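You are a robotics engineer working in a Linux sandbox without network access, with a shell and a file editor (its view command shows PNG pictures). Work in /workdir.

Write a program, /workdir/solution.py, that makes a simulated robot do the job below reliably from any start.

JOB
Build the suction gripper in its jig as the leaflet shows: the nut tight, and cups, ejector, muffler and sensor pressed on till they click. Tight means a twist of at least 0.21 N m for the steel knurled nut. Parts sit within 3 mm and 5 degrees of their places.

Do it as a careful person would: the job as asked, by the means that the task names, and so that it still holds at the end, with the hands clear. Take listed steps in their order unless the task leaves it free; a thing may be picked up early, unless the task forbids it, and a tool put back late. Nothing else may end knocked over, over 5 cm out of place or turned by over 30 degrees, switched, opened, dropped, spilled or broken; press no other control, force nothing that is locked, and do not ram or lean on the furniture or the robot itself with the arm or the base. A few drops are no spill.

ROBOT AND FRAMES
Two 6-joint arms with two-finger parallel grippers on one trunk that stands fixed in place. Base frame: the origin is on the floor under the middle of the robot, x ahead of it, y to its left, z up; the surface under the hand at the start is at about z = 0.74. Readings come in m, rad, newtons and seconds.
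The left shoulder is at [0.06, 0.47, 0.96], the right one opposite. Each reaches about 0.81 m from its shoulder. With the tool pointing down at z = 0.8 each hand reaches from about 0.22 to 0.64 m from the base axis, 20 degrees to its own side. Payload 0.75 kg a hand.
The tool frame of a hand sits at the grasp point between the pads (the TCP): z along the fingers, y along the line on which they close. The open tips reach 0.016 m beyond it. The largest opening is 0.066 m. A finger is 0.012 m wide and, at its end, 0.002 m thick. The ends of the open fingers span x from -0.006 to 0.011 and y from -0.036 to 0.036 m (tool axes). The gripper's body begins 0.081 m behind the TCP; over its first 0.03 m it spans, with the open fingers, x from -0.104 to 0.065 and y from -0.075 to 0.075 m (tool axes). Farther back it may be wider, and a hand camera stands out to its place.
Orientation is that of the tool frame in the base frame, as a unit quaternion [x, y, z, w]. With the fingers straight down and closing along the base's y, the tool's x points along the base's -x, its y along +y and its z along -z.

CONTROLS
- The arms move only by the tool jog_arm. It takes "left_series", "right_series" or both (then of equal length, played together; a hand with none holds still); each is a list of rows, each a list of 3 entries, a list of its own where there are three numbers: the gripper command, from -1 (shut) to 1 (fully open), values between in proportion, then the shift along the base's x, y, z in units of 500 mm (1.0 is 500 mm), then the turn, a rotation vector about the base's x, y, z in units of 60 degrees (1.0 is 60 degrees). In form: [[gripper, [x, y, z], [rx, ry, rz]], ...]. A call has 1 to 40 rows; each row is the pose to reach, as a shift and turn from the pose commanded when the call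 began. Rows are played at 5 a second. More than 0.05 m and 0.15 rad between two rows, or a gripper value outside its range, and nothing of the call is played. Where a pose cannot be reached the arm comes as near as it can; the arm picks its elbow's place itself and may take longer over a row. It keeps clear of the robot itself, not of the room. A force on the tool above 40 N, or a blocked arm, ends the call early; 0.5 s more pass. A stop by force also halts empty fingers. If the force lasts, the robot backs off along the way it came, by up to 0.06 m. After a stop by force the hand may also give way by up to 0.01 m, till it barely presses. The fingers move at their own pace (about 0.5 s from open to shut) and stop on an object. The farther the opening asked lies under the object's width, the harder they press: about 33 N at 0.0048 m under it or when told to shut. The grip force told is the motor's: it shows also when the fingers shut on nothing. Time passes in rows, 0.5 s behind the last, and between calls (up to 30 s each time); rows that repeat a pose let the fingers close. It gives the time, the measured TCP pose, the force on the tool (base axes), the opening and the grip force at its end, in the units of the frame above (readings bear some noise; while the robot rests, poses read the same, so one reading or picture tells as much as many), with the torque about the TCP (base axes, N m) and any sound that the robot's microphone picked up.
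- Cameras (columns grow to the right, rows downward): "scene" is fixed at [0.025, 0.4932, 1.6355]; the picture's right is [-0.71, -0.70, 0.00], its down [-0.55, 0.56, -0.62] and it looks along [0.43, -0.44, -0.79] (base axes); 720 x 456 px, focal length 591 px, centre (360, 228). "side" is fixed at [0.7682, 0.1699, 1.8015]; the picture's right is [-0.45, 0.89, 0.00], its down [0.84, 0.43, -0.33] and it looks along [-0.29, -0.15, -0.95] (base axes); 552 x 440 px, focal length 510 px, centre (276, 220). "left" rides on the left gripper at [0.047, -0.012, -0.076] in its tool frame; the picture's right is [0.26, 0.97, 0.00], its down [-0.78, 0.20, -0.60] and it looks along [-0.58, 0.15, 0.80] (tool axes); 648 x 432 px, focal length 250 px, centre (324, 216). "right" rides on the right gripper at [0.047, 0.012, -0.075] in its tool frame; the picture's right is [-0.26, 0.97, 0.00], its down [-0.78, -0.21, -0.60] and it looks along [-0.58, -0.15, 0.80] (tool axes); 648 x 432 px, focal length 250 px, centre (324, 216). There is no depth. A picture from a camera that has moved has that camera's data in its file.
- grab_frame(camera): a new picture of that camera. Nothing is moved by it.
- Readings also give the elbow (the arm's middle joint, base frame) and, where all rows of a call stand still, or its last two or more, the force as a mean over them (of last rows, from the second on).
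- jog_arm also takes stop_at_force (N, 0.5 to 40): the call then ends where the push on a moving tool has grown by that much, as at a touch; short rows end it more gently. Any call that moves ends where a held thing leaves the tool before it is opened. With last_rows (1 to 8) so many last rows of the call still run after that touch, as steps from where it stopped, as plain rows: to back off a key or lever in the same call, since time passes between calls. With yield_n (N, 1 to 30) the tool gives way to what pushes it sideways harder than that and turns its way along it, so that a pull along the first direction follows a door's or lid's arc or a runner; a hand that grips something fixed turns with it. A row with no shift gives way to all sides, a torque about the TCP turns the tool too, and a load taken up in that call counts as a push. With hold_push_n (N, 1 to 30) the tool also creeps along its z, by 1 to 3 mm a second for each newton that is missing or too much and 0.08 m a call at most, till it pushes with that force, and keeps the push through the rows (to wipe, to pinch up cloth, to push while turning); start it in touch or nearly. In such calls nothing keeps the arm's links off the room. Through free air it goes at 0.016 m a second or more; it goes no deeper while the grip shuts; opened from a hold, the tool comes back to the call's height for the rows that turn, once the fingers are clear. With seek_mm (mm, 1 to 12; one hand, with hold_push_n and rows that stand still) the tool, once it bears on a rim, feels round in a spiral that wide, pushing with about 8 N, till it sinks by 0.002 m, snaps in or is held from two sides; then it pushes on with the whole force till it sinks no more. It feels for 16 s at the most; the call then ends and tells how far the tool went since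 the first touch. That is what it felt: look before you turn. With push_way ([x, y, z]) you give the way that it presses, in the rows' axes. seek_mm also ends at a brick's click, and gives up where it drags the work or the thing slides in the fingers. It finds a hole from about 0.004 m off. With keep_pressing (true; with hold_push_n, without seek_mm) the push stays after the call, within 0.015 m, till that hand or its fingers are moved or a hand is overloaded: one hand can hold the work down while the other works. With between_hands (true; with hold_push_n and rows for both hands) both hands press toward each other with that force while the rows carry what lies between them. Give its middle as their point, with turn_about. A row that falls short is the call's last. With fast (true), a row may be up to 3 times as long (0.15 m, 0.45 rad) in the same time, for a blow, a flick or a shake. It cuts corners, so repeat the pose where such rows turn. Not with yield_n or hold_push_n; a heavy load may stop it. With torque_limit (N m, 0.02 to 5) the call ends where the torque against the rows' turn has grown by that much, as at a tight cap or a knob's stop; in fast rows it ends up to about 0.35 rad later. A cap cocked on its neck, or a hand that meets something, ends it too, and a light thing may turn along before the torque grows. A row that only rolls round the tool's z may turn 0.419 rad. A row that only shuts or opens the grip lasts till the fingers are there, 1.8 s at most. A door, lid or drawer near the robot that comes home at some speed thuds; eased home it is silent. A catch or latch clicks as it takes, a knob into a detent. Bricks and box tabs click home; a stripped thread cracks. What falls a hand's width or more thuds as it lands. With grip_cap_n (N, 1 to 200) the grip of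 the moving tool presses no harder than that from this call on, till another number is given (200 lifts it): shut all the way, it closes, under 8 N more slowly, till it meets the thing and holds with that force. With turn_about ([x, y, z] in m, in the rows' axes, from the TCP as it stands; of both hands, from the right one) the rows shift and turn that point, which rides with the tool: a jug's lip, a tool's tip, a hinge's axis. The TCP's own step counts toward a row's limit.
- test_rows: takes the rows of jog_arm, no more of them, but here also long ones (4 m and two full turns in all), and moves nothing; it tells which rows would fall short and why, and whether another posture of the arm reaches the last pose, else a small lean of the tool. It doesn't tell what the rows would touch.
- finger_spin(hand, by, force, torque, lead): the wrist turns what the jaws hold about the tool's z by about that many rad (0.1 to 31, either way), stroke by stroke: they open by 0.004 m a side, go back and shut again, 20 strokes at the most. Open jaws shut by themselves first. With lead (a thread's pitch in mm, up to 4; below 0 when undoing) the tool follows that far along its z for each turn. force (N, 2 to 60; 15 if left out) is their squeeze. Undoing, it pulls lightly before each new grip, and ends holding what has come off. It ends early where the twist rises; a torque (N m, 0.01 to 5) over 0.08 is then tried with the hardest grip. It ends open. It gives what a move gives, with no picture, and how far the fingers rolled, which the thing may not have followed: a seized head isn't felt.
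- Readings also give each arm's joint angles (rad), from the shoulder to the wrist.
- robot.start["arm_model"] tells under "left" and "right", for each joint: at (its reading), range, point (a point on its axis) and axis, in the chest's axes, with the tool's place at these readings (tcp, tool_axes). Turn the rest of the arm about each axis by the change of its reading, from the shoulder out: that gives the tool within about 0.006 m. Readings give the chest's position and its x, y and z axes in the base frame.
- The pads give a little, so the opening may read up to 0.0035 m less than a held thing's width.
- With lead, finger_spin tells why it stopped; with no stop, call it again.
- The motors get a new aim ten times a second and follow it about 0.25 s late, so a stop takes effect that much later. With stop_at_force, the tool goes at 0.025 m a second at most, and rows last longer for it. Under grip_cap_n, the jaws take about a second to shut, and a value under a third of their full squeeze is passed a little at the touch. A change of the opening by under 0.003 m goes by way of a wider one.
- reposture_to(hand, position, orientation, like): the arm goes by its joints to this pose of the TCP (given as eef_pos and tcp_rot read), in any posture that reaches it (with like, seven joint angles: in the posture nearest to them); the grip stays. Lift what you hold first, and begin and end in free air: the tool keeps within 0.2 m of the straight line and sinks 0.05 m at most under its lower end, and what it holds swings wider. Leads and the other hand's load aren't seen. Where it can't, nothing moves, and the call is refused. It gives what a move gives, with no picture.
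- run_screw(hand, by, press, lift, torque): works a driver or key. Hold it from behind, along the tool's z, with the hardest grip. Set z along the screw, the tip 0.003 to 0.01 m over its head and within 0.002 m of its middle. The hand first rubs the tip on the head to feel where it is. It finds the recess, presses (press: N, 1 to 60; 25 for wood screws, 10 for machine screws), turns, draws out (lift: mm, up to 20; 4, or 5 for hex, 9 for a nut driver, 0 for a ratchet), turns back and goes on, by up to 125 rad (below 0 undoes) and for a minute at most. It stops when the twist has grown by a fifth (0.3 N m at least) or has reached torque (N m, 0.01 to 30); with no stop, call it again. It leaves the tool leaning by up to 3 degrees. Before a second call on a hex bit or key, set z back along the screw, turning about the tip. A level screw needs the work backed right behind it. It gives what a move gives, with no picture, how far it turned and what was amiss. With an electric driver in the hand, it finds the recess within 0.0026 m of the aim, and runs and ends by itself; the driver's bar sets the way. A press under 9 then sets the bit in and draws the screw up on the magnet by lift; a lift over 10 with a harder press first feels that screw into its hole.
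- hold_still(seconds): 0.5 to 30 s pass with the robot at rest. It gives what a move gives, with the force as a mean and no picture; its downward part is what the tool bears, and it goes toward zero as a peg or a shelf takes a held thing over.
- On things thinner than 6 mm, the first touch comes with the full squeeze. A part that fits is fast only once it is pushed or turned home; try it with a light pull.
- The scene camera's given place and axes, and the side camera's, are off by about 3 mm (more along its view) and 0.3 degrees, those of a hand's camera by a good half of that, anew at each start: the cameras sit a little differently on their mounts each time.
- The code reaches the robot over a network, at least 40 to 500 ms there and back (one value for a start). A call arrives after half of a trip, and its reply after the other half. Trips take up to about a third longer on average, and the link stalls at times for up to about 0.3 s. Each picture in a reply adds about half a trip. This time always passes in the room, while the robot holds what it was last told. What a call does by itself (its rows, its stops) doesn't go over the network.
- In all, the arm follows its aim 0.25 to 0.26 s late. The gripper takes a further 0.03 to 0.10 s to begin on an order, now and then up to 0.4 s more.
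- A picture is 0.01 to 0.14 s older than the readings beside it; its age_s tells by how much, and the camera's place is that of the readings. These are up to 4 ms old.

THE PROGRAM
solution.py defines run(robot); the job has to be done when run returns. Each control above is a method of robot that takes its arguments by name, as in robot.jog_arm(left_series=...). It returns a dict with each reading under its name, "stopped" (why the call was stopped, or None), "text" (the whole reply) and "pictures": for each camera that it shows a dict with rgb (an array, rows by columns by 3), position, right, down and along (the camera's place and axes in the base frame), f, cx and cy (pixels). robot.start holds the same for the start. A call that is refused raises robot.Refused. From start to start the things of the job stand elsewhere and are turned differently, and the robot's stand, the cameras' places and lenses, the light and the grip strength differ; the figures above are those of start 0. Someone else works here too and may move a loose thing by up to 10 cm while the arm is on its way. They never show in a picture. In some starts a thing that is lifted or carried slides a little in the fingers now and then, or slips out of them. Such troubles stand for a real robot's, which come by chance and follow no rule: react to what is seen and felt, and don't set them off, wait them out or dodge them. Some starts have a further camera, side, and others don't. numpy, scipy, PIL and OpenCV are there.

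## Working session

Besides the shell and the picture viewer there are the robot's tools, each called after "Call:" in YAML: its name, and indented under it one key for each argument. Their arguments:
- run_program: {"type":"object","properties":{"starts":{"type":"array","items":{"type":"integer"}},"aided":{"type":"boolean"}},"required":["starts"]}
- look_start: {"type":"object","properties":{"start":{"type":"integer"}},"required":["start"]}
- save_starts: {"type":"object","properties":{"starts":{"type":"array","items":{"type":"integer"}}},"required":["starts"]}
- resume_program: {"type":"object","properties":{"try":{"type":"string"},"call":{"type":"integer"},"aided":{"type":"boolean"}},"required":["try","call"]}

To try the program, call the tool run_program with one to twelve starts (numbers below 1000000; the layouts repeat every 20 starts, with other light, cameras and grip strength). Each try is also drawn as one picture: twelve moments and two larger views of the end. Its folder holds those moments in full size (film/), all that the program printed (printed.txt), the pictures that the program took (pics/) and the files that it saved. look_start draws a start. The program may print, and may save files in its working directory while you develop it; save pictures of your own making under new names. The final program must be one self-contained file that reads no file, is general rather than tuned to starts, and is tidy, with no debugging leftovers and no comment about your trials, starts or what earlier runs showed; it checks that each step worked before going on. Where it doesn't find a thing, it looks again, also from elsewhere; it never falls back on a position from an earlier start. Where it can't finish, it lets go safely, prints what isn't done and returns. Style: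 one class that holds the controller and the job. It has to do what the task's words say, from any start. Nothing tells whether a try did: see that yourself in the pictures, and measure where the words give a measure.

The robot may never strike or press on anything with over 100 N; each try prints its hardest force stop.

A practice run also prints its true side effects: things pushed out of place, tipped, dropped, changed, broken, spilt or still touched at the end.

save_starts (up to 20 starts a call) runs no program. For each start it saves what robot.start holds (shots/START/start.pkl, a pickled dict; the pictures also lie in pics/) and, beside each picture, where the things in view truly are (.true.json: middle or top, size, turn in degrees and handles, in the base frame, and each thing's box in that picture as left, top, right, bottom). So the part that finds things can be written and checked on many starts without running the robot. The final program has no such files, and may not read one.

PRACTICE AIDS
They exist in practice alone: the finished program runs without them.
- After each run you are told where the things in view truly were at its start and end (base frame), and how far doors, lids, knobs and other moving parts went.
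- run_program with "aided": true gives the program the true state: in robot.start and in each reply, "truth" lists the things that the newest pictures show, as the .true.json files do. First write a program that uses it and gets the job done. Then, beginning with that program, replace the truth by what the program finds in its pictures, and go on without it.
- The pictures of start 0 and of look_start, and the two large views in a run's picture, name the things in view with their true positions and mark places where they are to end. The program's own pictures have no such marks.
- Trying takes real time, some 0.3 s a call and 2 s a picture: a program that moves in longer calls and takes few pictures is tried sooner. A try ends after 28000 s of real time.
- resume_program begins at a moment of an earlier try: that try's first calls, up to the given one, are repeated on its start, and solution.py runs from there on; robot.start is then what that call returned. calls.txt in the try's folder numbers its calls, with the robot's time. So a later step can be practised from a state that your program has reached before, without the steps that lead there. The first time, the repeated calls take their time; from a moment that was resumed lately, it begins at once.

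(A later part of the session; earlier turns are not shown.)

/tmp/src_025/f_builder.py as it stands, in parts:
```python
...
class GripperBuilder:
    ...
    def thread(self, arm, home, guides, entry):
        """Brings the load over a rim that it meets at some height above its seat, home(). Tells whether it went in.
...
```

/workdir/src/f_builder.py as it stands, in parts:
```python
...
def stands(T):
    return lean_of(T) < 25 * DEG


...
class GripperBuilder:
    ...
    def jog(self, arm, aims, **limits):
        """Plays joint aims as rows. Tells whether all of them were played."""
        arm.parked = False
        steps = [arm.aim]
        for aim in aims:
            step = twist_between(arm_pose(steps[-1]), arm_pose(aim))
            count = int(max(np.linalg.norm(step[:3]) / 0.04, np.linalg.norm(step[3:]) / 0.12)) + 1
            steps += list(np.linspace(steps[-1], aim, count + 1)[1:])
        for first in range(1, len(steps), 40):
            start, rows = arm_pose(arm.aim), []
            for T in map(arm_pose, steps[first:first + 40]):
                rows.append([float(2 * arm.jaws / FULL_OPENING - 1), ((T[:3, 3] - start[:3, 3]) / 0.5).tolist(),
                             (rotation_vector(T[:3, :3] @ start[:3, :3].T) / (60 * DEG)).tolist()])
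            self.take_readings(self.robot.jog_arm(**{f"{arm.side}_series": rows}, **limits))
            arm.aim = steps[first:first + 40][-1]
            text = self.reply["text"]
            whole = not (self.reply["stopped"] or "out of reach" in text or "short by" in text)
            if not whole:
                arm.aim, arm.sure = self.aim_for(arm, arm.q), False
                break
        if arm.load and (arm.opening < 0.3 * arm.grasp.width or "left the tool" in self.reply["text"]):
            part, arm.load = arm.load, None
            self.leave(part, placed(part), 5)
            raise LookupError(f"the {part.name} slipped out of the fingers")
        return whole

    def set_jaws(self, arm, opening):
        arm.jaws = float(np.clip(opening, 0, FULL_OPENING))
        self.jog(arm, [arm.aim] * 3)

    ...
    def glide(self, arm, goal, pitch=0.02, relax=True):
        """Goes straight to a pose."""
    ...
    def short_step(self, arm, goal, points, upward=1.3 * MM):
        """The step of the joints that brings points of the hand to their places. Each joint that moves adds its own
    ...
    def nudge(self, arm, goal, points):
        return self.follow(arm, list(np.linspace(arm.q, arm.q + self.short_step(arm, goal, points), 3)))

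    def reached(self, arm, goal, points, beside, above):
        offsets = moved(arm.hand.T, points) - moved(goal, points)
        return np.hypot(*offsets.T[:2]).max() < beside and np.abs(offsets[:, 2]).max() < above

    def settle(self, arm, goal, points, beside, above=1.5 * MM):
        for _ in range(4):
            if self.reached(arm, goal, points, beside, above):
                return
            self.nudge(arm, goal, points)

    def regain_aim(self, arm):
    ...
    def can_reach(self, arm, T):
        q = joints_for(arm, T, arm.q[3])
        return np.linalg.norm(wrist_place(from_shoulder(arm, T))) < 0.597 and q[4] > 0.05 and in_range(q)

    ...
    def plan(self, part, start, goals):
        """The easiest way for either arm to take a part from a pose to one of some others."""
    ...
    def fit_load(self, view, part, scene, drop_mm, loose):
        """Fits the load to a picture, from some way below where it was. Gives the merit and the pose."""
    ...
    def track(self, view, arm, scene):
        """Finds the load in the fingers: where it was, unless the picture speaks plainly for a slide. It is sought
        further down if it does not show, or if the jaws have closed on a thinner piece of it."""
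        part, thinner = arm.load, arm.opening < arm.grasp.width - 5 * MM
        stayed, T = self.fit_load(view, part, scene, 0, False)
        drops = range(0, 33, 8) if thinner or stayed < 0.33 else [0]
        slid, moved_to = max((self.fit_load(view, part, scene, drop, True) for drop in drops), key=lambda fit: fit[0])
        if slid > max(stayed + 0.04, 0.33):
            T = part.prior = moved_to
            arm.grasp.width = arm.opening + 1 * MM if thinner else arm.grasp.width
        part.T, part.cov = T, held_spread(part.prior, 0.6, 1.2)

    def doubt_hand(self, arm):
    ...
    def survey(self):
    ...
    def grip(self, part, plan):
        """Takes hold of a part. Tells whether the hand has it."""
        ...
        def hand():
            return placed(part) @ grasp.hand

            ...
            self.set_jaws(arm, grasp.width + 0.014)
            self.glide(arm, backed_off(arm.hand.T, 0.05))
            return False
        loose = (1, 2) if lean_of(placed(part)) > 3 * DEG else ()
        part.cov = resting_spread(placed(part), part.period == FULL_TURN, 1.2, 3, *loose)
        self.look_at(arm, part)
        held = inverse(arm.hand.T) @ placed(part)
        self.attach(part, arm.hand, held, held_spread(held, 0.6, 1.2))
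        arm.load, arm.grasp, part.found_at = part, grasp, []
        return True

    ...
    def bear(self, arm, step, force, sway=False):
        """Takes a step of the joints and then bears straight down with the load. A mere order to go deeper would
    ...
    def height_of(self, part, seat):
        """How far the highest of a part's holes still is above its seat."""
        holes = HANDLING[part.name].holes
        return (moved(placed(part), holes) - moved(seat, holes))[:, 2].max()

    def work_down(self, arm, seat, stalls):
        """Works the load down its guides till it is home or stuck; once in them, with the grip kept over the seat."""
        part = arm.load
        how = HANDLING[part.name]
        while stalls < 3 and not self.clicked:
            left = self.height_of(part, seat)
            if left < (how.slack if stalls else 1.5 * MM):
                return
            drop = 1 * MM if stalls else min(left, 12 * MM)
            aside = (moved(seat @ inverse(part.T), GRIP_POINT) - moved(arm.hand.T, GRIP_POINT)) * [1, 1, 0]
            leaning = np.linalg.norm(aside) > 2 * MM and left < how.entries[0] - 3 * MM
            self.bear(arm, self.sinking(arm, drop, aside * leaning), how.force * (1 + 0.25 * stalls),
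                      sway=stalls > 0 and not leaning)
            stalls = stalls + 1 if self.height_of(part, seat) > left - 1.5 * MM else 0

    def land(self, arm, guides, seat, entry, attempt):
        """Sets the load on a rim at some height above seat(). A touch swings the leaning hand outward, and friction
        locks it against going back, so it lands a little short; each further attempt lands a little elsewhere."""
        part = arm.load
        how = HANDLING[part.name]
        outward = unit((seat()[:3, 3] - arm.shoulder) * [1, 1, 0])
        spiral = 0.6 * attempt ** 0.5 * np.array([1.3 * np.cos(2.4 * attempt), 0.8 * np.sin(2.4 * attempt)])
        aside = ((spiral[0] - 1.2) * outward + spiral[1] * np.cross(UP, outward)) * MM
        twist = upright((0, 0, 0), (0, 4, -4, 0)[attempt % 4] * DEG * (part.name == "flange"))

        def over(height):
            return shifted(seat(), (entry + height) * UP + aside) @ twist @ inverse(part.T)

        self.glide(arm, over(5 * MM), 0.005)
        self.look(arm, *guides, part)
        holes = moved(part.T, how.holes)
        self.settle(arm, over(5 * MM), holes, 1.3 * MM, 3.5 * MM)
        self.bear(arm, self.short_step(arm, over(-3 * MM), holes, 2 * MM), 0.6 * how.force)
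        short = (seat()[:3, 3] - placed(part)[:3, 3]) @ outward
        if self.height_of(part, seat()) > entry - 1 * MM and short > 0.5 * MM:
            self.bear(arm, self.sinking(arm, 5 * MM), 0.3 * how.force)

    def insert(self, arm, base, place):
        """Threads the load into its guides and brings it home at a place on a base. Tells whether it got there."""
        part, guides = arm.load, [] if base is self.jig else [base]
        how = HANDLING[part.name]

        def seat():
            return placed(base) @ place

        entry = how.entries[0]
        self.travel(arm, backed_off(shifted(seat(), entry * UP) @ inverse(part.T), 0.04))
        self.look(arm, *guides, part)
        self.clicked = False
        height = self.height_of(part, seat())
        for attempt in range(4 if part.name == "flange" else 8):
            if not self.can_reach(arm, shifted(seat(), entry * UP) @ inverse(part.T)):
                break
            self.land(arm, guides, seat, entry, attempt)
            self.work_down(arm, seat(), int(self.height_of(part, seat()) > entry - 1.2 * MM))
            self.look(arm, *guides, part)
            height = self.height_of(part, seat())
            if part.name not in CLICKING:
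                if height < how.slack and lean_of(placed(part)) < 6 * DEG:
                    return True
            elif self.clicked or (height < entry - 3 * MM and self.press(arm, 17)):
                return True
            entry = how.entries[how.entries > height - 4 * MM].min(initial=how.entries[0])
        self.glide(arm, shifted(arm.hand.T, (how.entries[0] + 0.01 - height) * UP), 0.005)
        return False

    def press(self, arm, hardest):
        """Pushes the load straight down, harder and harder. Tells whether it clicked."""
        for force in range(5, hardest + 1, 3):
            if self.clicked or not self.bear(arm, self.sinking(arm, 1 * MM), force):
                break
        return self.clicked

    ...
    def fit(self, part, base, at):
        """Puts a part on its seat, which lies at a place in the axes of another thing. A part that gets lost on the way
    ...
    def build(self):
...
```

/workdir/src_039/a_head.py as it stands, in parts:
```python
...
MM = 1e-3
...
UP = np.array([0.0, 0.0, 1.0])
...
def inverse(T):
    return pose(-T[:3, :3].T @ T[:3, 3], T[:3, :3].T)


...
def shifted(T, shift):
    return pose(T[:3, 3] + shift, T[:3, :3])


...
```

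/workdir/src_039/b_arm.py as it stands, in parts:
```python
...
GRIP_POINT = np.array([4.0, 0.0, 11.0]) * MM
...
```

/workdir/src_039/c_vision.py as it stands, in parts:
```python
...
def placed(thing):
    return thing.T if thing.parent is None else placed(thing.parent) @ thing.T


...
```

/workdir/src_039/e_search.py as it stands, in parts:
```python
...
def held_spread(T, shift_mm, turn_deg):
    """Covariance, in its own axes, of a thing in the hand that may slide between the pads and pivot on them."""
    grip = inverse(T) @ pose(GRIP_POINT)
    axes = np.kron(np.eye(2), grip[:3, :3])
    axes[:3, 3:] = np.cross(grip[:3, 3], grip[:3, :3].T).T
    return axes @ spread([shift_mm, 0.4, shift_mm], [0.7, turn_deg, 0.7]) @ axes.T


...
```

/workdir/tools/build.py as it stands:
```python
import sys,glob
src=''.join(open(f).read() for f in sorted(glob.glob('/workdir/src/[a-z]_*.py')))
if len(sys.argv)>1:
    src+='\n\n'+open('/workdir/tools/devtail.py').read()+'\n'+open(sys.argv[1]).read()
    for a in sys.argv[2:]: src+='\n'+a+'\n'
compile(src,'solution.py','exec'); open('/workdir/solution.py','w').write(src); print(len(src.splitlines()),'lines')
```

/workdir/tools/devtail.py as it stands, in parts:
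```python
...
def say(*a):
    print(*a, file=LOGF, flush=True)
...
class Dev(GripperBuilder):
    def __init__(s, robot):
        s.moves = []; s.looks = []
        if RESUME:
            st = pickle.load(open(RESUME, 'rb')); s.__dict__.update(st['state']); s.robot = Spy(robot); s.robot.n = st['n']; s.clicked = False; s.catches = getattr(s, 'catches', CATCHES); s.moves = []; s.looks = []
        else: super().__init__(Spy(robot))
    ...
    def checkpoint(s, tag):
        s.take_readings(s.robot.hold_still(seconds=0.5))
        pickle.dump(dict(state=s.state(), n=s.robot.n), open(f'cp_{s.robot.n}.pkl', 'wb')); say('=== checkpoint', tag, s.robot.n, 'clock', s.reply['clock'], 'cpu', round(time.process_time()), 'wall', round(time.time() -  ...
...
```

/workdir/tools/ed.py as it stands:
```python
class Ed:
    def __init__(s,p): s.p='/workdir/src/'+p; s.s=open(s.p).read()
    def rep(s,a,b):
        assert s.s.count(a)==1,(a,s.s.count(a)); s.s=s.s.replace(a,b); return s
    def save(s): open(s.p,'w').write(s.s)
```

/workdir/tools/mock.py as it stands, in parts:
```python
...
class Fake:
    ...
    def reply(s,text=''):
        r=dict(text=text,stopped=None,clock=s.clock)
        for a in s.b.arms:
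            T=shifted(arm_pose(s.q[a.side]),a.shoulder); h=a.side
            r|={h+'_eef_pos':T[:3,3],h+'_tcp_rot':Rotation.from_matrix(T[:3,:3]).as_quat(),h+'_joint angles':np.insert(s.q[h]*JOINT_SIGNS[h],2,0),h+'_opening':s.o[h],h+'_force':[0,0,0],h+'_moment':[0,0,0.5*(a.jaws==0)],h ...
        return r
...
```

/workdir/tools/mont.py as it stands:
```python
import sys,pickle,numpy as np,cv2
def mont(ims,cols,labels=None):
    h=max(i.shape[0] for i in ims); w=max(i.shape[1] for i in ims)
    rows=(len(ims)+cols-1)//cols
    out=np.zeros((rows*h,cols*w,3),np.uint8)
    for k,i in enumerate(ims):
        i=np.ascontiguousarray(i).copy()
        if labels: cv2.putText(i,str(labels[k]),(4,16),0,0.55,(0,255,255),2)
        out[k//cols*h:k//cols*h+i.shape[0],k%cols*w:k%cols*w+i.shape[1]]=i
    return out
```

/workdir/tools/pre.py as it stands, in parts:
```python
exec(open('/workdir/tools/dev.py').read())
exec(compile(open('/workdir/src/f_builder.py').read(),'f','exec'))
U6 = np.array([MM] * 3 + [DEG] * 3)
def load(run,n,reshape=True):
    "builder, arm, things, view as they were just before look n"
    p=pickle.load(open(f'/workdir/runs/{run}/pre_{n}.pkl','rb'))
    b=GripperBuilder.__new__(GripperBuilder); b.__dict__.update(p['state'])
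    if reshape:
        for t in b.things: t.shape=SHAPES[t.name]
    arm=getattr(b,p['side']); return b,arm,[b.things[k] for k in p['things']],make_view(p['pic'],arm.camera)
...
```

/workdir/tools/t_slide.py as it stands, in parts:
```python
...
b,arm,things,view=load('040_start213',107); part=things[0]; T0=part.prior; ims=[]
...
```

```bash
cd /workdir && python3 - <<'EOF'
import sys; sys.path.insert(0,'tools')
from ed import Ed
e=Ed('f_builder.py')
e.rep('''        """Finds the load in the fingers: where it was, unless the picture speaks plainly for a slide. It is sought
        further down if it does not show, or if the jaws have closed on a thinner piece of it."""
        part, thinner = arm.load, arm.opening < arm.grasp.width - 5 * MM
        stayed, T = self.fit_load(view, part, scene, 0, False)
        drops = range(0, 33, 8) if thinner or stayed < 0.33 else [0]
        slid, moved_to = max((self.fit_load(view, part, scene, drop, True) for drop in drops), key=lambda fit: fit[0])
        if slid > max(stayed + 0.04, 0.33):
            T = part.prior = moved_to
            arm.grasp.width = arm.opening + 1 * MM if thinner else arm.grasp.width
        part.T, part.cov = T, held_spread(part.prior, 0.6, 1.2)
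''','''        """Finds the load in the fingers: where it was, unless the picture speaks plainly for a slide. It is sought
        further down if the jaws have closed on a thinner piece of it."""
        part, thinner = arm.load, arm.opening < arm.held_at - 4 * MM
        stayed, here = self.fit_load(view, part, scene, 0, False)
        slid, there = max((self.fit_load(view, part, scene, drop, True) for drop in range(0, 41 if thinner else 1, 8)),
                          key=lambda fit: fit[0])
        if slid > (0.3 if thinner else max(stayed + 0.04, 0.33)):
            here = part.prior = there
            arm.held_at = arm.opening if slid > 0.45 else arm.held_at
        part.T, part.cov = here, held_spread(part.prior, 0.6, 1.2)
''')
e.rep("        arm.load, arm.grasp, part.found_at = part, grasp, []\n","        arm.load, arm.grasp, arm.held_at, part.found_at = part, grasp, arm.opening, []\n")
e.rep('''            if self.reached(arm, goal, points, beside, above):
                return
            self.nudge(arm, goal, points)
''','''            if self.reached(arm, goal, points, beside, above) or not self.nudge(arm, goal, points):
                return
''')
e.rep("        while stalls < 3 and not self.clicked:\n","        while stalls < 3 and arm.sure and not self.clicked:\n")
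e.rep('''        self.bear(arm, self.short_step(arm, over(-3 * MM), holes, 2 * MM), 0.6 * how.force)
        short =''','''        if not (arm.sure and self.bear(arm, self.short_step(arm, over(-3 * MM), holes, 2 * MM), 0.6 * how.force)):
            return
        short =''')
e.rep('''    def insert(self, arm, base, place):
        """Threads the load into its guides and brings it home at a place on a base. Tells whether it got there."""
''','''    def thread(self, arm, base, place):
        """Threads the load into its guides and brings it home at a place on a base. Tells whether it got there; if
        not, as after a stop, it is lifted out again."""
''')
e.rep('''            if not self.can_reach(arm, shifted(seat(), entry * UP) @ inverse(part.T)):
''','''            if not (arm.sure and self.can_reach(arm, shifted(seat(), entry * UP) @ inverse(part.T))):
''')
e.rep('''    def press(self, arm, hardest):
''','''    def insert(self, arm, base, place):
        """Brings the load home, with one fresh approach if the arm is stopped. Tells whether it got there."""
        return self.thread(arm, base, place) or (not arm.sure and self.thread(arm, base, place))

    def press(self, arm, hardest):
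''')
e.save()
EOF
grep -n -A32 "def thread" src/f_builder.py; grep -n -B1 -A12 "def regain_aim" src/f_builder.py
```

```text
854:    def thread(self, arm, base, place):
855-        """Threads the load into its guides and brings it home at a place on a base. Tells whether it got there; if
856-        not, as after a stop, it is lifted out again."""
857-        part, guides = arm.load, [] if base is self.jig else [base]
858-        how = HANDLING[part.name]
859-
860-        def seat():
861-            return placed(base) @ place
862-
863-        entry = how.entries[0]
864-        self.travel(arm, backed_off(shifted(seat(), entry * UP) @ inverse(part.T), 0.04))
865-        self.look(arm, *guides, part)
866-        self.clicked = False
867-        height = self.height_of(part, seat())
868-        for attempt in range(4 if part.name == "flange" else 8):
869-            if not (arm.sure and self.can_reach(arm, shifted(seat(), entry * UP) @ inverse(part.T))):
870-                break
871-            self.land(arm, guides, seat, entry, attempt)
872-            self.work_down(arm, seat(), int(self.height_of(part, seat()) > entry - 1.2 * MM))
873-            self.look(arm, *guides, part)
874-            height = self.height_of(part, seat())
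875-            if part.name not in CLICKING:
876-                if height < how.slack and lean_of(placed(part)) < 6 * DEG:
877-                    return True
878-            elif self.clicked or (height < entry - 3 * MM and self.press(arm, 17)):
879-                return True
880-            entry = how.entries[how.entries > height - 4 * MM].min(initial=how.entries[0])
881-        self.glide(arm, shifted(arm.hand.T, (how.entries[0] + 0.01 - height) * UP), 0.005)
882-        return False
883-
884-    def insert(self, arm, base, place):
885-        """Brings the load home, with one fresh approach if the arm is stopped. Tells whether it got there."""
886-        return self.thread(arm, base, place) or (not arm.sure and self.thread(arm, base, place))
256-
257:    def regain_aim(self, arm):
258-        """Orders the arm's pose outright, in free air: rows only count from an aim, and a stop changes that."""
259-        aim = self.aim_for(arm, arm.q)
260-        T = shifted(arm_pose(aim), arm.shoulder)
261-        try:
262-            self.take_readings(self.robot.reposture_to(
263-                hand=arm.side, position=T[:3, 3].tolist(), like=np.insert(aim * JOINT_SIGNS[arm.side], 2, 0).tolist(),
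264-                orientation=Rotation.from_matrix(T[:3, :3]).as_quat().tolist()))
265-        except self.robot.Refused:
266-            return
267-        arm.aim, arm.sure = aim, not self.reply["stopped"]
268-
269-    def travel(self, arm, goal):
```

```bash
cd /workdir && python3 - <<'EOF'
import sys; sys.path.insert(0,'tools')
from ed import Ed
e=Ed('f_builder.py')
e.rep("        while stalls < 3 and arm.sure and not self.clicked:\n","        while stalls < 3 and not (self.clicked or self.balked):\n")
e.rep('''        if not (arm.sure and self.bear(arm, self.short_step(arm, over(-3 * MM), holes, 2 * MM), 0.6 * how.force)):
            return
        short = (seat()[:3, 3] - placed(part)[:3, 3]) @ outward
        if self.height_of(part, seat()) > entry - 1 * MM and short > 0.5 * MM:
''','''        if not self.balked:
            self.bear(arm, self.short_step(arm, over(-3 * MM), holes, 2 * MM), 0.6 * how.force)
        short = (seat()[:3, 3] - placed(part)[:3, 3]) @ outward
        if not self.balked and self.height_of(part, seat()) > entry - 1 * MM and short > 0.5 * MM:
''')
e.rep('''        self.clicked = False
        height = self.height_of(part, seat())
''','''        self.clicked = self.balked = False
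        height = self.height_of(part, seat())
''')
e.rep('''            if not (arm.sure and self.can_reach(arm, shifted(seat(), entry * UP) @ inverse(part.T))):
''','''            if self.balked or not self.can_reach(arm, shifted(seat(), entry * UP) @ inverse(part.T)):
''')
e.rep("(not arm.sure and self.thread(arm, base, place))","(self.balked and self.thread(arm, base, place))")
e.rep('''        self.clicked = False
        self.catches = 0
''','''        self.clicked = self.balked = False
        self.catches = 0
''')
e.rep('''            text = self.reply["text"]
            whole =''','''            self.balked |= bool(self.reply["stopped"])
            text = self.reply["text"]
            whole =''')
e.save()
EOF
sed -i 's/s.clicked = False; s.catches/s.clicked = s.balked = False; s.catches/' tools/devtail.py
cat > exp15.py <<'EOF'
class Enough(Exception): pass
def job(b):
    step=Dev.do_step; survey=Dev.survey; grip=Dev.grip; bear=Dev.bear; k=[0]; rng=b.robot.rng; n=[0]; shoves=[0]
    def do_step(s,*a):
        step(s,*a); k[0]+=1; s.todo=k[0]+1; s.checkpoint(f'{k[0]}')
        if k[0]>=STEPS: raise Enough
    def do_survey(s): survey(s); s.todo=1; s.checkpoint('0')
    def high_grip(s,part,plan):
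        ok=grip(s,part,plan); arm=plan.arm
        if ok and part.name=='stem' and stands(plan.start) and n[0]<5 and rng.random()<.8:
            n[0]+=1; d=rng.uniform(13,32); arm.load=None
            s.set_jaws(arm,.026); goal=shifted(arm.hand.T,d*MM*UP); s.glide(arm,goal,.005); s.settle(arm,goal,[GRIP_POINT],1.2*MM,2*MM); s.set_jaws(arm,0); arm.load=part
            say('note HIGH GRIP',round(d),'opening',round(arm.opening*1e3,1),'call',s.robot.n)
        return ok
    def fake_stop(s,arm,*a,**kw):
        ok=bear(s,arm,*a,**kw)
        if not s.balked and shoves[0]<3 and rng.random()<.1:
            shoves[0]+=1; s.balked=True; arm.sure=False; say('note FAKE STOP',arm.load.name,'call',s.robot.n); return False
        return ok
    Dev.do_step=do_step; Dev.survey=do_survey; Dev.grip=high_grip; Dev.bear=fake_stop
    try: b.build()
    except Enough: pass
    print('steps',k[0],'catches',b.catches,'high grips',n[0],'fake stops',shoves[0])
STEPS=6
EOF
python3 tools/t_slide.py | head -3; python3 tools/build.py exp15.py "WALL=2400"
```

```text
2231 lines
Traceback (most recent call last):
  File "/workdir/tools/t_slide.py", line 17, in <module>
    b.look(arm,part,view=view)
    ~~~~~~^^^^^^^^^^^^^^^^^^^^
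  File "f", line 479, in look
  File "f", line 514, in track
AttributeError: 'types.SimpleNamespace' object has no attribute 'held_at'
```

Call:
run_program:
  starts: [130,131,133,137]
  aided: true

```text
start 130: the program ran to its end; ended at 597 s after 239 calls; force stops 0; side effects: none; picture: runs/042_start130/film.png
truly, at the start (base frame, m): round tool flange middle [0.381, -0.128, 0.767], turned -94.0 degrees; orange gripper frame middle [0.618, -0.174, 0.761], turned -81.0 degrees; steel cup stem middle [0.681, 0.43, 0.779], turned -89.0 degrees; red spring sleeve middle [0.621, 0.429, 0.758], turned -89.0 degrees; steel cup stem middle [0.682, 0.375, 0.779], turned -89.0 degrees; red spring sleeve middle [0.622, 0.374, 0.758], turned -89.0 degrees; steel cup stem middle [0.682, 0.32, 0.779], turned -89.0 degrees; red spring sleeve middle [0.622, 0.319, 0.758], turned -89.0 degrees; steel cup stem middle [0.683, 0.265, 0.779], turned -89.0 degrees; red spring sleeve middle [0.623, 0.264, 0.758], turned -89.0 degrees; blue suction cup middle [0.561, 0.428, 0.764], turned -89.0 degrees; blue suction cup middle [0.562, 0.373, 0.764], turned -89.0 degrees; blue suction cup middle [0.562, 0.318, 0.764], turned -89.0 degrees; blue suction cup middle [0.563, 0.263, 0.764], turned -89.0 degrees; steel knurled nut middle [0.389, -0.241, 0.747], turned -106.0 degrees; black vacuum ejector middle [0.475, -0.218, 0.752], turned -124.0 degrees
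truly, at the end (base frame, m): round tool flange middle [0.535, 0.03, 0.777], turned -90.0 degrees; orange gripper frame middle [0.534, 0.029, 0.791], turned -90.0 degrees; steel cup stem middle [0.487, 0.12, 0.793], turned -135.0 degrees; red spring sleeve middle [0.62, 0.429, 0.758], turned -89.0 degrees; steel cup stem middle [0.583, 0.12, 0.793], turned -106.0 degrees; red spring sleeve middle [0.621, 0.374, 0.758], turned -89.0 degrees; steel cup stem middle [0.504, -0.06, 0.793], turned -136.0 degrees; red spring sleeve middle [0.621, 0.319, 0.758], turned -89.0 degrees; steel cup stem middle [0.566, -0.06, 0.793], turned -150.0 degrees; red spring sleeve middle [0.622, 0.264, 0.758], turned -89.0 degrees; blue suction cup middle [0.56, 0.428, 0.764], turned -89.0 degrees; blue suction cup middle [0.56, 0.373, 0.764], turned -89.0 degrees; blue suction cup middle [0.561, 0.318, 0.764], turned -89.0 degrees; blue suction cup middle [0.562, 0.263, 0.764], turned -89.0 degrees; steel knurled nut middle [0.389, -0.241, 0.747], turned -106.0 degrees; black vacuum ejector middle [0.475, -0.218, 0.752], turned -124.0 degrees
steps 6 catches 0 high grips 4 fake stops 1
calls 239

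start 131: the program ran to its end; ended at 708 s after 258 calls; force stops 0; side effects: none; picture: runs/042_start131/film.png
truly, at the start (base frame, m): round tool flange middle [0.363, -0.063, 0.767], turned -119.0 degrees; orange gripper frame middle [0.634, -0.197, 0.761], turned -87.0 degrees; steel cup stem middle [0.656, 0.424, 0.779], turned -82.0 degrees; red spring sleeve middle [0.597, 0.415, 0.758], turned -82.0 degrees; steel cup stem middle [0.664, 0.37, 0.779], turned -82.0 degrees; red spring sleeve middle [0.605, 0.361, 0.758], turned -82.0 degrees; steel cup stem middle [0.672, 0.315, 0.779], turned -82.0 degrees; red spring sleeve middle [0.613, 0.307, 0.758], turned -82.0 degrees; steel cup stem middle [0.68, 0.261, 0.779], turned -82.0 degrees; red spring sleeve middle [0.621, 0.252, 0.758], turned -82.0 degrees; blue suction cup middle [0.537, 0.407, 0.764], turned -82.0 degrees; blue suction cup middle [0.545, 0.352, 0.764], turned -82.0 degrees; blue suction cup middle [0.553, 0.298, 0.764], turned -82.0 degrees; blue suction cup middle [0.561, 0.243, 0.764], turned -82.0 degrees; steel knurled nut middle [0.456, -0.153, 0.747], turned -105.0 degrees; black vacuum ejector middle [0.474, -0.252, 0.752], turned -132.0 degrees
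truly, at the end (base frame, m): round tool flange middle [0.535, 0.03, 0.777], turned -90.0 degrees; orange gripper frame middle [0.534, 0.03, 0.791], turned -90.0 degrees; steel cup stem middle [0.487, 0.12, 0.793], turned -121.0 degrees; red spring sleeve middle [0.597, 0.415, 0.758], turned -82.0 degrees; steel cup stem middle [0.583, 0.12, 0.793], turned -104.0 degrees; red spring sleeve middle [0.605, 0.361, 0.758], turned -82.0 degrees; steel cup stem middle [0.504, -0.06, 0.793], turned -103.0 degrees; red spring sleeve middle [0.613, 0.307, 0.758], turned -82.0 degrees; steel cup stem middle [0.566, -0.06, 0.793], turned -136.0 degrees; red spring sleeve middle [0.621, 0.252, 0.758], turned -82.0 degrees; blue suction cup middle [0.538, 0.407, 0.764], turned -82.0 degrees; blue suction cup middle [0.545, 0.352, 0.764], turned -82.0 degrees; blue suction cup middle [0.553, 0.298, 0.764], turned -82.0 degrees; blue suction cup middle [0.513, 0.2, 0.756], turned -74.0 degrees; steel knurled nut middle [0.456, -0.153, 0.747], turned -105.0 degrees; black vacuum ejector middle [0.474, -0.252, 0.752], turned -132.0 degrees
steps 6 catches 0 high grips 5 fake stops 1
calls 258

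start 133: the program ran to its end; ended at 562 s after 247 calls; force stops 0; side effects: none; picture: runs/042_start133/film.png
truly, at the start (base frame, m): round tool flange middle [0.352, -0.017, 0.767], turned -84.0 degrees; orange gripper frame middle [0.632, -0.178, 0.761], turned -77.0 degrees; steel cup stem middle [0.572, 0.434, 0.779], turned -60.0 degrees; red spring sleeve middle [0.52, 0.404, 0.758], turned -60.0 degrees; steel cup stem middle [0.599, 0.386, 0.779], turned -60.0 degrees; red spring sleeve middle [0.547, 0.356, 0.758], turned -60.0 degrees; steel cup stem middle [0.627, 0.339, 0.779], turned -60.0 degrees; red spring sleeve middle [0.575, 0.309, 0.758], turned -60.0 degrees; steel cup stem middle [0.654, 0.291, 0.779], turned -60.0 degrees; red spring sleeve middle [0.602, 0.261, 0.758], turned -60.0 degrees; blue suction cup middle [0.468, 0.374, 0.764], turned -60.0 degrees; blue suction cup middle [0.495, 0.326, 0.764], turned -60.0 degrees; blue suction cup middle [0.523, 0.279, 0.764], turned -60.0 degrees; blue suction cup middle [0.55, 0.231, 0.764], turned -60.0 degrees; steel knurled nut middle [0.51, -0.206, 0.747], turned -92.0 degrees; black vacuum ejector middle [0.36, -0.192, 0.752], turned -99.0 degrees
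truly, at the end (base frame, m): round tool flange middle [0.535, 0.03, 0.777], turned -90.0 degrees; orange gripper frame middle [0.534, 0.029, 0.791], turned -90.0 degrees; steel cup stem middle [0.487, 0.12, 0.793], turned -106.0 degrees; red spring sleeve middle [0.519, 0.404, 0.758], turned -60.0 degrees; steel cup stem middle [0.583, 0.12, 0.793], turned -90.0 degrees; red spring sleeve middle [0.547, 0.356, 0.758], turned -60.0 degrees; steel cup stem middle [0.504, -0.06, 0.793], turned -120.0 degrees; red spring sleeve middle [0.574, 0.309, 0.758], turned -60.0 degrees; steel cup stem middle [0.566, -0.06, 0.793], turned -135.0 degrees; red spring sleeve middle [0.602, 0.261, 0.758], turned -60.0 degrees; blue suction cup middle [0.467, 0.374, 0.764], turned -60.0 degrees; blue suction cup middle [0.495, 0.326, 0.764], turned -60.0 degrees; blue suction cup middle [0.522, 0.279, 0.764], turned -60.0 degrees; blue suction cup middle [0.55, 0.231, 0.764], turned -60.0 degrees; steel knurled nut middle [0.51, -0.206, 0.747], turned -92.0 degrees; black vacuum ejector middle [0.36, -0.192, 0.752], turned -99.0 degrees
steps 6 catches 0 high grips 5 fake stops 0
calls 247

start 137: the program ran to its end; ended at 669 s after 280 calls; force stops 0; side effects: none; picture: runs/042_start137/film.png
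truly, at the start (base frame, m): round tool flange middle [0.394, -0.04, 0.767], turned -58.0 degrees; orange gripper frame middle [0.623, -0.233, 0.761], turned -86.0 degrees; steel cup stem middle [0.499, 0.445, 0.779], turned -65.0 degrees; red spring sleeve middle [0.445, 0.42, 0.758], turned -65.0 degrees; steel cup stem middle [0.522, 0.395, 0.779], turned -65.0 degrees; red spring sleeve middle [0.468, 0.37, 0.758], turned -65.0 degrees; steel cup stem middle [0.545, 0.345, 0.779], turned -65.0 degrees; red spring sleeve middle [0.491, 0.32, 0.758], turned -65.0 degrees; steel cup stem middle [0.568, 0.295, 0.779], turned -65.0 degrees; red spring sleeve middle [0.514, 0.27, 0.758], turned -65.0 degrees; blue suction cup middle [0.39, 0.395, 0.764], turned -65.0 degrees; blue suction cup middle [0.413, 0.345, 0.764], turned -65.0 degrees; blue suction cup middle [0.436, 0.295, 0.764], turned -65.0 degrees; blue suction cup middle [0.459, 0.245, 0.764], turned -65.0 degrees; steel knurled nut middle [0.511, -0.253, 0.747], turned -129.0 degrees; black vacuum ejector middle [0.441, -0.208, 0.752], turned -112.0 degrees
truly, at the end (base frame, m): round tool flange middle [0.535, 0.03, 0.777], turned 0.0 degrees; orange gripper frame middle [0.535, 0.03, 0.791], turned -90.0 degrees; steel cup stem middle [0.487, 0.12, 0.793], turned -105.0 degrees; red spring sleeve middle [0.445, 0.42, 0.758], turned -65.0 degrees; steel cup stem middle [0.583, 0.12, 0.793], turned -89.0 degrees; red spring sleeve middle [0.468, 0.37, 0.758], turned -65.0 degrees; steel cup stem middle [0.504, -0.06, 0.793], turned -136.0 degrees; red spring sleeve middle [0.491, 0.32, 0.758], turned -65.0 degrees; steel cup stem middle [0.566, -0.06, 0.793], turned -134.0 degrees; red spring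 sleeve middle [0.514, 0.27, 0.758], turned -65.0 degrees; blue suction cup middle [0.391, 0.395, 0.764], turned -65.0 degrees; blue suction cup middle [0.414, 0.345, 0.764], turned -65.0 degrees; blue suction cup middle [0.437, 0.295, 0.764], turned -65.0 degrees; blue suction cup middle [0.459, 0.245, 0.764], turned -65.0 degrees; steel knurled nut middle [0.511, -0.253, 0.747], turned -129.0 degrees; black vacuum ejector middle [0.441, -0.208, 0.752], turned -112.0 degrees
steps 6 catches 0 high grips 5 fake stops 1
calls 280
```

```bash
cd /workdir; for s in 130 131 133 137; do echo "=== $s"; grep -A3 "HIGH GRIP\|FAKE STOP" runs/042_start$s/log.txt >/dev/null; awk '/HIGH GRIP/{print; w=1; next} /^note (insert|set_down|FAKE|put_aside|find_again|release)|#/{print} w&&/^       stem/{print; w=0}' runs/042_start$s/log.txt | cut -c1-210; done
```

```text
=== 130
note insert flange left True tries 1 end [0.1 0.1 1.2] lean 3.1 call 68
note release flange True ('seen', 0.67, array([-0.2, -0.2,  0.2, -0.6, -0.3, -0. ]))
note HIGH GRIP 27 opening 6.7 call 88
       stem ok [0.49] v1.0 moved [ -2.88  -0.43 -27.41  -0.67   2.54   0.01] at [376.01   7.46 746.47] true [374.85   8.77 780.  ] yaw -52.0 tilt 1 d [-2.1   2.23  2.56]
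note FAKE STOP stem call 94
note set_down stem lean 0 ('seen', 0.55, array([-1.8, -1. , -0. ,  0. ,  0. ,  0. ])) true [377.75   1.05 771.  ] yaw -52.0 tilt 0 d [-0.07  0.68  0.01] call 99
note HIGH GRIP 19 opening 6.9 call 113
       stem ok [0.66] v1.0 moved [ -1.5    0.25 -18.5    0.59   2.35  -0.01] at [577.31 -59.38 793.42] true [576.84 -58.68 826.  ] yaw -60.0 tilt 0 d [-1.31 -0.22  1.6 ]
note insert stem right True tries 1 end [-0.4 -0.1 -0.8] lean 0.2 call 122
note release stem True ('seen', 0.59, array([-0.1,  0. , -1.4,  0.7,  2.1, -0. ]))
note HIGH GRIP 29 opening 6.8 call 140
       stem ok [0.43] v1.0 moved [ -2.68   0.18 -27.75   0.13   3.67   0.02] at [512.46 -43.24 784.19] true [513.73 -43.77 816.  ] yaw -46.0 tilt 0 d [0.06 1.18 0.88]
note insert stem left True tries 1 end [-0.7 -0.4 -0.1] lean 1.1 call 151
note release stem True ('seen', 0.64, array([ 0.5, -0.1, -0.5,  0.1,  1. ,  0. ]))
note HIGH GRIP 17 opening 7.0 call 169
       stem ok [0.62] v1.0 moved [  0.08  -0.13 -17.86  -0.47   1.19   0.01] at [569.37 135.83 790.88] true [569.55 136.76 823.  ] yaw -15.0 tilt 0 d [-0.72  1.    1.13]
note insert stem left True tries 1 end [-1.1 -0.  -0.6] lean 0.4 call 178
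note release stem True ('seen', 0.7, array([ 0.1,  0.2, -2. , -0.3,  3.5,  0. ]))
note insert stem left True tries 1 end [-1.   0.2  2.2] lean 0.7 call 206
note release stem True ('seen', 0.59, array([-0.1,  0.4, -0.6,  0.2,  1.2,  0. ]))
note insert frame right True tries 1 end [ 0.5 -0.2 -0.1] lean 0.2 call 234
note release frame True ('seen', 0.7, array([-0.6, -0.4, -0.1,  0. ,  0.5,  0. ]))
=== 131
note FAKE STOP flange call 66
note insert flange left True tries 2 end [-0. -0. -0.] lean 0.3 call 77
note release flange True ('seen', 0.82, array([ 0. ,  0.2, -0.1,  0.1, -0.4, -0. ]))
note HIGH GRIP 28 opening 6.8 call 99
       stem ok [0.51] v1.0 moved [  0.12  -0.11 -26.36  -0.38   0.34  -0.01] at [377.11   7.47 743.76] true [376.48   7.45 776.  ] yaw -31.0 tilt 1 d [-0.92  0.12  1.24]
note set_down stem lean 0 ('seen', 0.55, array([-0. , -0.5,  0. , -0. ,  0. ,  0. ])) true [380.62   0.53 771.  ] yaw -31.0 tilt 0 d [ 0.81  0.14 -0.01] call 109
note HIGH GRIP 24 opening 6.5 call 122
       stem ok [0.67] v1.0 moved [ -1.44   0.2  -22.78   0.6    2.03  -0.  ] at [566.18 -69.85 788.14] true [566.03 -69.87 820.  ] yaw -45.0 tilt 0 d [-1.08 -0.56  0.88]
note insert stem right True tries 1 end [-0.4 -0.2 -1. ] lean 0.3 call 130
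note release stem True ('seen', 0.54, array([ 0.2, -0.1, -0.8,  0.1, -1.3, -0. ]))
note HIGH GRIP 18 opening 6.6 call 150
       stem ok [0.6] v1.0 moved [ -1.76  -0.15 -17.66  -0.13   2.37   0.01] at [503.26 -52.48 794.05] true [503.67 -52.08 826.  ] yaw -14.0 tilt 1 d [-0.63  1.3   0.98]
note insert stem left True tries 1 end [-0.2 -0.1 -0.6] lean 0.5 call 160
note release stem True ('seen', 0.7, array([ 0.5,  0.1, -0.6, -0. ,  2. , -0. ]))
note HIGH GRIP 14 opening 6.9 call 183
       stem ok [0.67] v1.0 moved [ -0.83  -0.31 -13.85  -0.56   0.71  -0.  ] at [579.32 124.85 796.74] true [580.22 125.45 828.  ] yaw -14.0 tilt 0 d [0.42 0.55 0.27]
note insert stem left True tries 1 end [-1.2 -0.3  0. ] lean 0.3 call 192
note release stem True ('seen', 0.69, array([-0.1,  0. , -1.3, -0.2,  2.4,  0. ]))
note HIGH GRIP 29 opening 6.8 call 215
       stem ok [0.58] v1.0 moved [  0.53  -0.2  -28.23  -0.37   0.06   0.01] at [486.81 123.93 782.68] true [487.22 124.63 814.  ] yaw -30.0 tilt 1 d [0.22 0.65 0.32]
note insert stem left True tries 1 end [-0.8 -0.2 -0.7] lean 0.6 call 223
note release stem True ('seen', 0.59, array([-0. ,  0.1, -1.1,  0.2,  1.1, -0. ]))
note insert frame right True tries 1 end [-0.7  0.1  0.4] lean 0.6 call 253
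note release frame True ('seen', 0.66, array([-0.8, -0.6,  0.2,  0.1,  0.4, -0.1]))
=== 133
note insert flange left True tries 1 end [-0.1  0.   0.2] lean 0.5 call 64
note release flange True ('seen', 0.79, array([ 0. ,  0. , -0.1, -0.3, -0.4,  0. ]))
note HIGH GRIP 30 opening 6.9 call 85
       stem ok [0.55] v1.0 moved [ -1.24   0.45 -31.68   0.1    1.64   0.02] at [377.58   6.33 741.93] true [377.05   6.58 774.  ] yaw -29.0 tilt 0 d [-0.95  1.06  1.08]
note set_down stem lean 0 ('seen', 0.54, array([-0.7, -1.4, -0. ,  0. ,  0. ,  0. ])) true [378.95   0.55 771.  ] yaw -29.0 tilt 0 d [-0.31  0.83  0.01] call 95
note HIGH GRIP 24 opening 6.7 call 112
       stem ok [0.72] v1.0 moved [ -0.3    0.13 -23.78   0.17   1.26  -0.  ] at [563.83 -87.54 788.43] true [564.55 -86.52 820.  ] yaw -44.0 tilt 0 d [0.08 0.6  0.58]
note insert stem right True tries 1 end [-0.7 -0.1 -0.8] lean 0.4 call 120
note release stem True ('seen', 0.64, array([ 0.4, -0.4, -1.6,  0.1,  2. , -0. ]))
note HIGH GRIP 15 opening 6.8 call 142
       stem ok [0.56] v1.0 moved [ -1.27   0.1  -13.39  -0.08   1.19   0.  ] at [500.88 -67.64 798.47] true [500.87 -66.46 830.  ] yaw -30.0 tilt 0 d [-0.45  1.48  0.53]
note insert stem left True tries 1 end [-0.2  0.  -0.6] lean 0.2 call 153
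note release stem True ('seen', 0.64, array([ 0.1, -0.1, -0.5, -0.2,  1.7,  0. ]))
note HIGH GRIP 15 opening 6.8 call 174
       stem ok [0.63] v1.0 moved [  1.19   0.6  -14.89   0.79  -1.3    0.  ] at [584.   103.63 797.78] true [582.7  105.21 831.  ] yaw 0.0 tilt 0 d [-0.54  1.56  2.23]
note insert stem left True tries 1 end [-1.  -0.1 -0.6] lean 1.5 call 182
note release stem True ('seen', 0.7, array([ 0.2, -0.1, -0.7, -0.3,  1.4, -0. ]))
note HIGH GRIP 26 opening 6.9 call 205
       stem ok [0.67] v1.0 moved [ -0.04  -0.58 -24.92  -0.46   0.05  -0.  ] at [494.33 105.48 790.09] true [494.72 106.66 822.  ] yaw -15.0 tilt 1 d [0.39 0.88 0.92]
note insert stem left True tries 1 end [-0.9 -0.1 -1. ] lean 0.4 call 214
note release stem True ('seen', 0.6, array([ 0.1,  0.4, -0.3,  0.1, -0.6, -0. ]))
note insert frame right True tries 1 end [-0.2 -0.3 -0.5] lean 0.2 call 242
note release frame True ('seen', 0.78, array([-0.8, -0.6, -0. ,  0. ,  0.3,  0. ]))
=== 137
note insert flange left True tries 3 end [ 0.2 -0.   0.6] lean 1.8 call 84
note release flange True ('seen', 0.83, array([ 0. , -0.1,  0.1, -0.2, -0.4, -0. ]))
note HIGH GRIP 22 opening 6.7 call 103
       stem ok [0.53] v1.0 moved [ -0.41   0.18 -21.98  -0.23   1.02   0.01] at [377.92   3.86 748.93] true [377.86   4.12 782.  ] yaw -29.0 tilt 1 d [-0.57  0.63  2.08]
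note FAKE STOP stem call 111
note set_down stem lean 0 ('seen', 0.54, array([-0.9, -0.8, -0. , -0. ,  0. ,  0. ])) true [378.79   1.1  771.  ] yaw -28.0 tilt 0 d [-0.09 -0.78  0.01] call 115
note HIGH GRIP 16 opening 6.4 call 129
       stem ok [0.74] v1.0 moved [ -1.24  -0.   -17.48   0.06   1.59  -0.01] at [554.65 -63.7  793.39] true [554.44 -63.68 826.  ] yaw -45.0 tilt 0 d [-0.71 -0.51  1.62]
note insert stem right True tries 1 end [-0.6 -0.3 -0.5] lean 0.4 call 138
note release stem True ('seen', 0.77, array([-0.3, -0.1, -1.2,  0.3,  1.7, -0. ]))
note HIGH GRIP 18 opening 6.7 call 156
       stem ok [0.53] v1.0 moved [ -0.41   0.14 -18.32  -0.05   1.     0.01] at [377.14   5.37 752.6 ] true [376.88   5.14 785.  ] yaw -29.0 tilt 0 d [-0.54  0.26  1.41]
note set_down stem lean 0 ('seen', 0.55, array([-1. , -0.4, -0. ,  0. ,  0. ,  0. ])) true [381.73  -1.96 771.  ] yaw -29.0 tilt 0 d [ 0.54 -0.62  0.01] call 168
note HIGH GRIP 32 opening 6.5 call 185
       stem ok [0.71] v1.0 moved [ -0.36   0.13 -31.67   0.12   1.02   0.  ] at [492.75 -59.96 779.35] true [494.5  -60.39 811.  ] yaw -45.0 tilt 0 d [ 1.18 -0.92  0.66]
note insert stem right True tries 1 end [-0.5  0.1 -0.5] lean 0.8 call 194
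note release stem True ('seen', 0.63, array([ 0.2,  0.2, -1.1,  0.1,  1.3, -0. ]))
note HIGH GRIP 31 opening 6.9 call 212
       stem ok [0.69] v1.0 moved [ -0.33  -0.45 -31.24  -0.61   0.58  -0.  ] at [578.84 127.72 781.52] true [579.56 127.82 813.  ] yaw 0.0 tilt 1 d [ 0.35 -0.2   0.48]
note insert stem left True tries 1 end [-0.   0.2  0.4] lean 4.7 call 219
note release stem True ('seen', 0.66, array([ 0.1, -0.2, -1. , -0.5,  1.3, -0. ]))
note insert stem left True tries 1 end [-0.8  0.  -0.6] lean 0.1 call 241
note release stem True ('seen', 0.6, array([ 0.2,  0.4, -1. ,  0.2, -0.1, -0. ]))
note insert frame right True tries 1 end [ 1.5 -0.3 -0.4] lean 0.6 call 275
note release frame True ('seen', 0.76, array([ 0.3, -0.1, -0.5,  0.2,  0.3,  0.1]))
```

View /workdir/runs/042_start131/film.png

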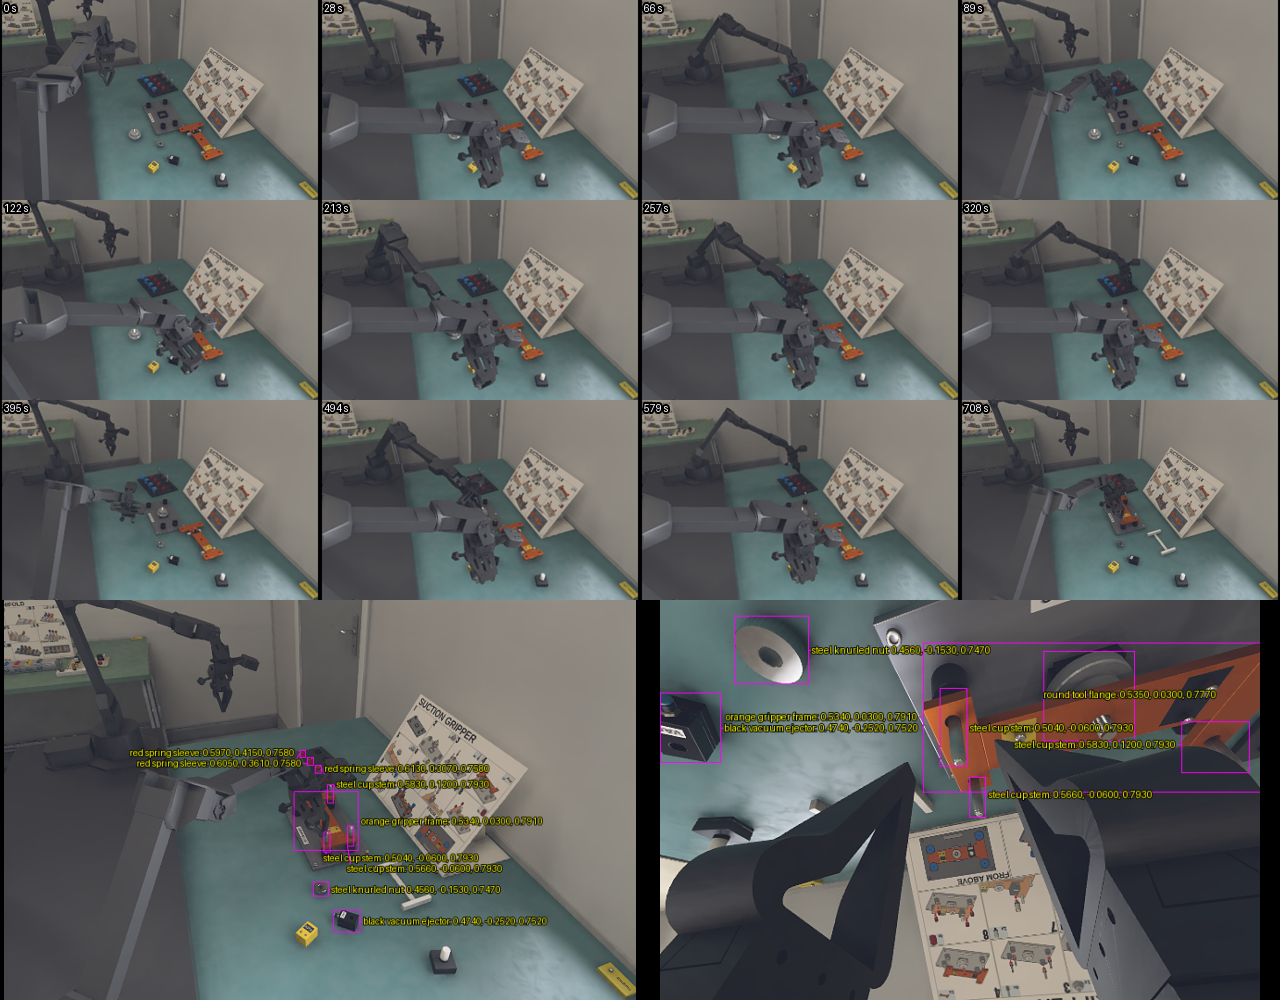

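```bash
cd /workdir && sed -n '/HIGH GRIP 29/,+8p' runs/042_start131/log.txt | cut -c1-200; ls runs/042_start131/film; ls runs/042_start131 | grep "^o_" | tail -22 | tr '\n' ' '; python3 - <<'EOF'
import sys,cv2,glob,numpy as np
sys.path.insert(0,'tools')
from mont import mont
fs=sorted(glob.glob('runs/042_start131/film/*'))
ims=[];lab=[]
for f in fs:
    im=cv2.imread(f); h,w=im.shape[:2]
    ims.append(cv2.resize(np.clip(im[int(.27*h):int(.68*h),int(.38*w):int(.68*w)]*1.7,0,255).astype(np.uint8),(400,340),interpolation=cv2.INTER_CUBIC)); lab.append(f.split('/')[-1])
cv2.imwrite('v/f131.png',mont(ims[:12],4,lab))
EOF
```

```text
note HIGH GRIP 29 opening 6.8 call 215
216 glide left by [ 0.  0. 25.] miss [-0.01 -0.24 -2.97] qerr [-0.  6. -1. -2. -3.  5.] F [13.2, -1.6, -2.2]
217 travel left tcp [485.3  125.51 838.1 ] q [-0.69  0.54  1.63 -0.05  0.5   0.16] miss [ 0.2   1.15 -1.27] t 613.4
218 look left anch hand [ 0.13 -0.   -1.    0.12  0.21  0.04] sup 0.91
       stem ok [0.58] v1.0 moved [  0.53  -0.2  -28.23  -0.37   0.06   0.01] at [486.81 123.93 782.68] true [487.22 124.63 814.  ] yaw -30.0 tilt 1 d [0.22 0.65 0.32]
219 glide left by [ 4.87 -6.51 -5.69] miss [-0.82  0.77  0.45] qerr [ 1. -3.  2. -6.  5.  8.] F [-3.6, 3.6, -2.1]
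220 look left anch hand [-0.2  -0.09 -0.08  0.02  0.    0.  ] sup 0.91
       stem ok [0.63] v1.0 moved [ 0.05 -0.04 -0.07 -0.07  0.08  0.  ] at [490.98 118.   777.66] true [491.33 118.71 809.  ] yaw -30.0 tilt 1 d [0.15 0.71 0.34]
221 bear stem 2.4  [-2.3 -0.5 15.7] -> [-1.  -0.   5.5 -0.1  0.3 -0.2] F [-1.0, 0.3, 3.1] 
00_0s.png
01_28s.png
02_66s.png
03_89s.png
04_122s.png
05_213s.png
06_257s.png
07_320s.png
08_395s.png
09_494s.png
10_579s.png
11_708s.png
o_0173.jpg o_0179.jpg o_0186.jpg o_0188.jpg o_0192.jpg o_0196.jpg o_0201.jpg o_0203.jpg o_0205.jpg o_0211.jpg o_0218.jpg o_0220.jpg o_0223.jpg o_0227.jpg o_0231.jpg o_0233.jpg o_0235.jpg o_0241.jpg o_0245.jpg o_0247.jpg o_0253.jpg o_0257.jpg 
```

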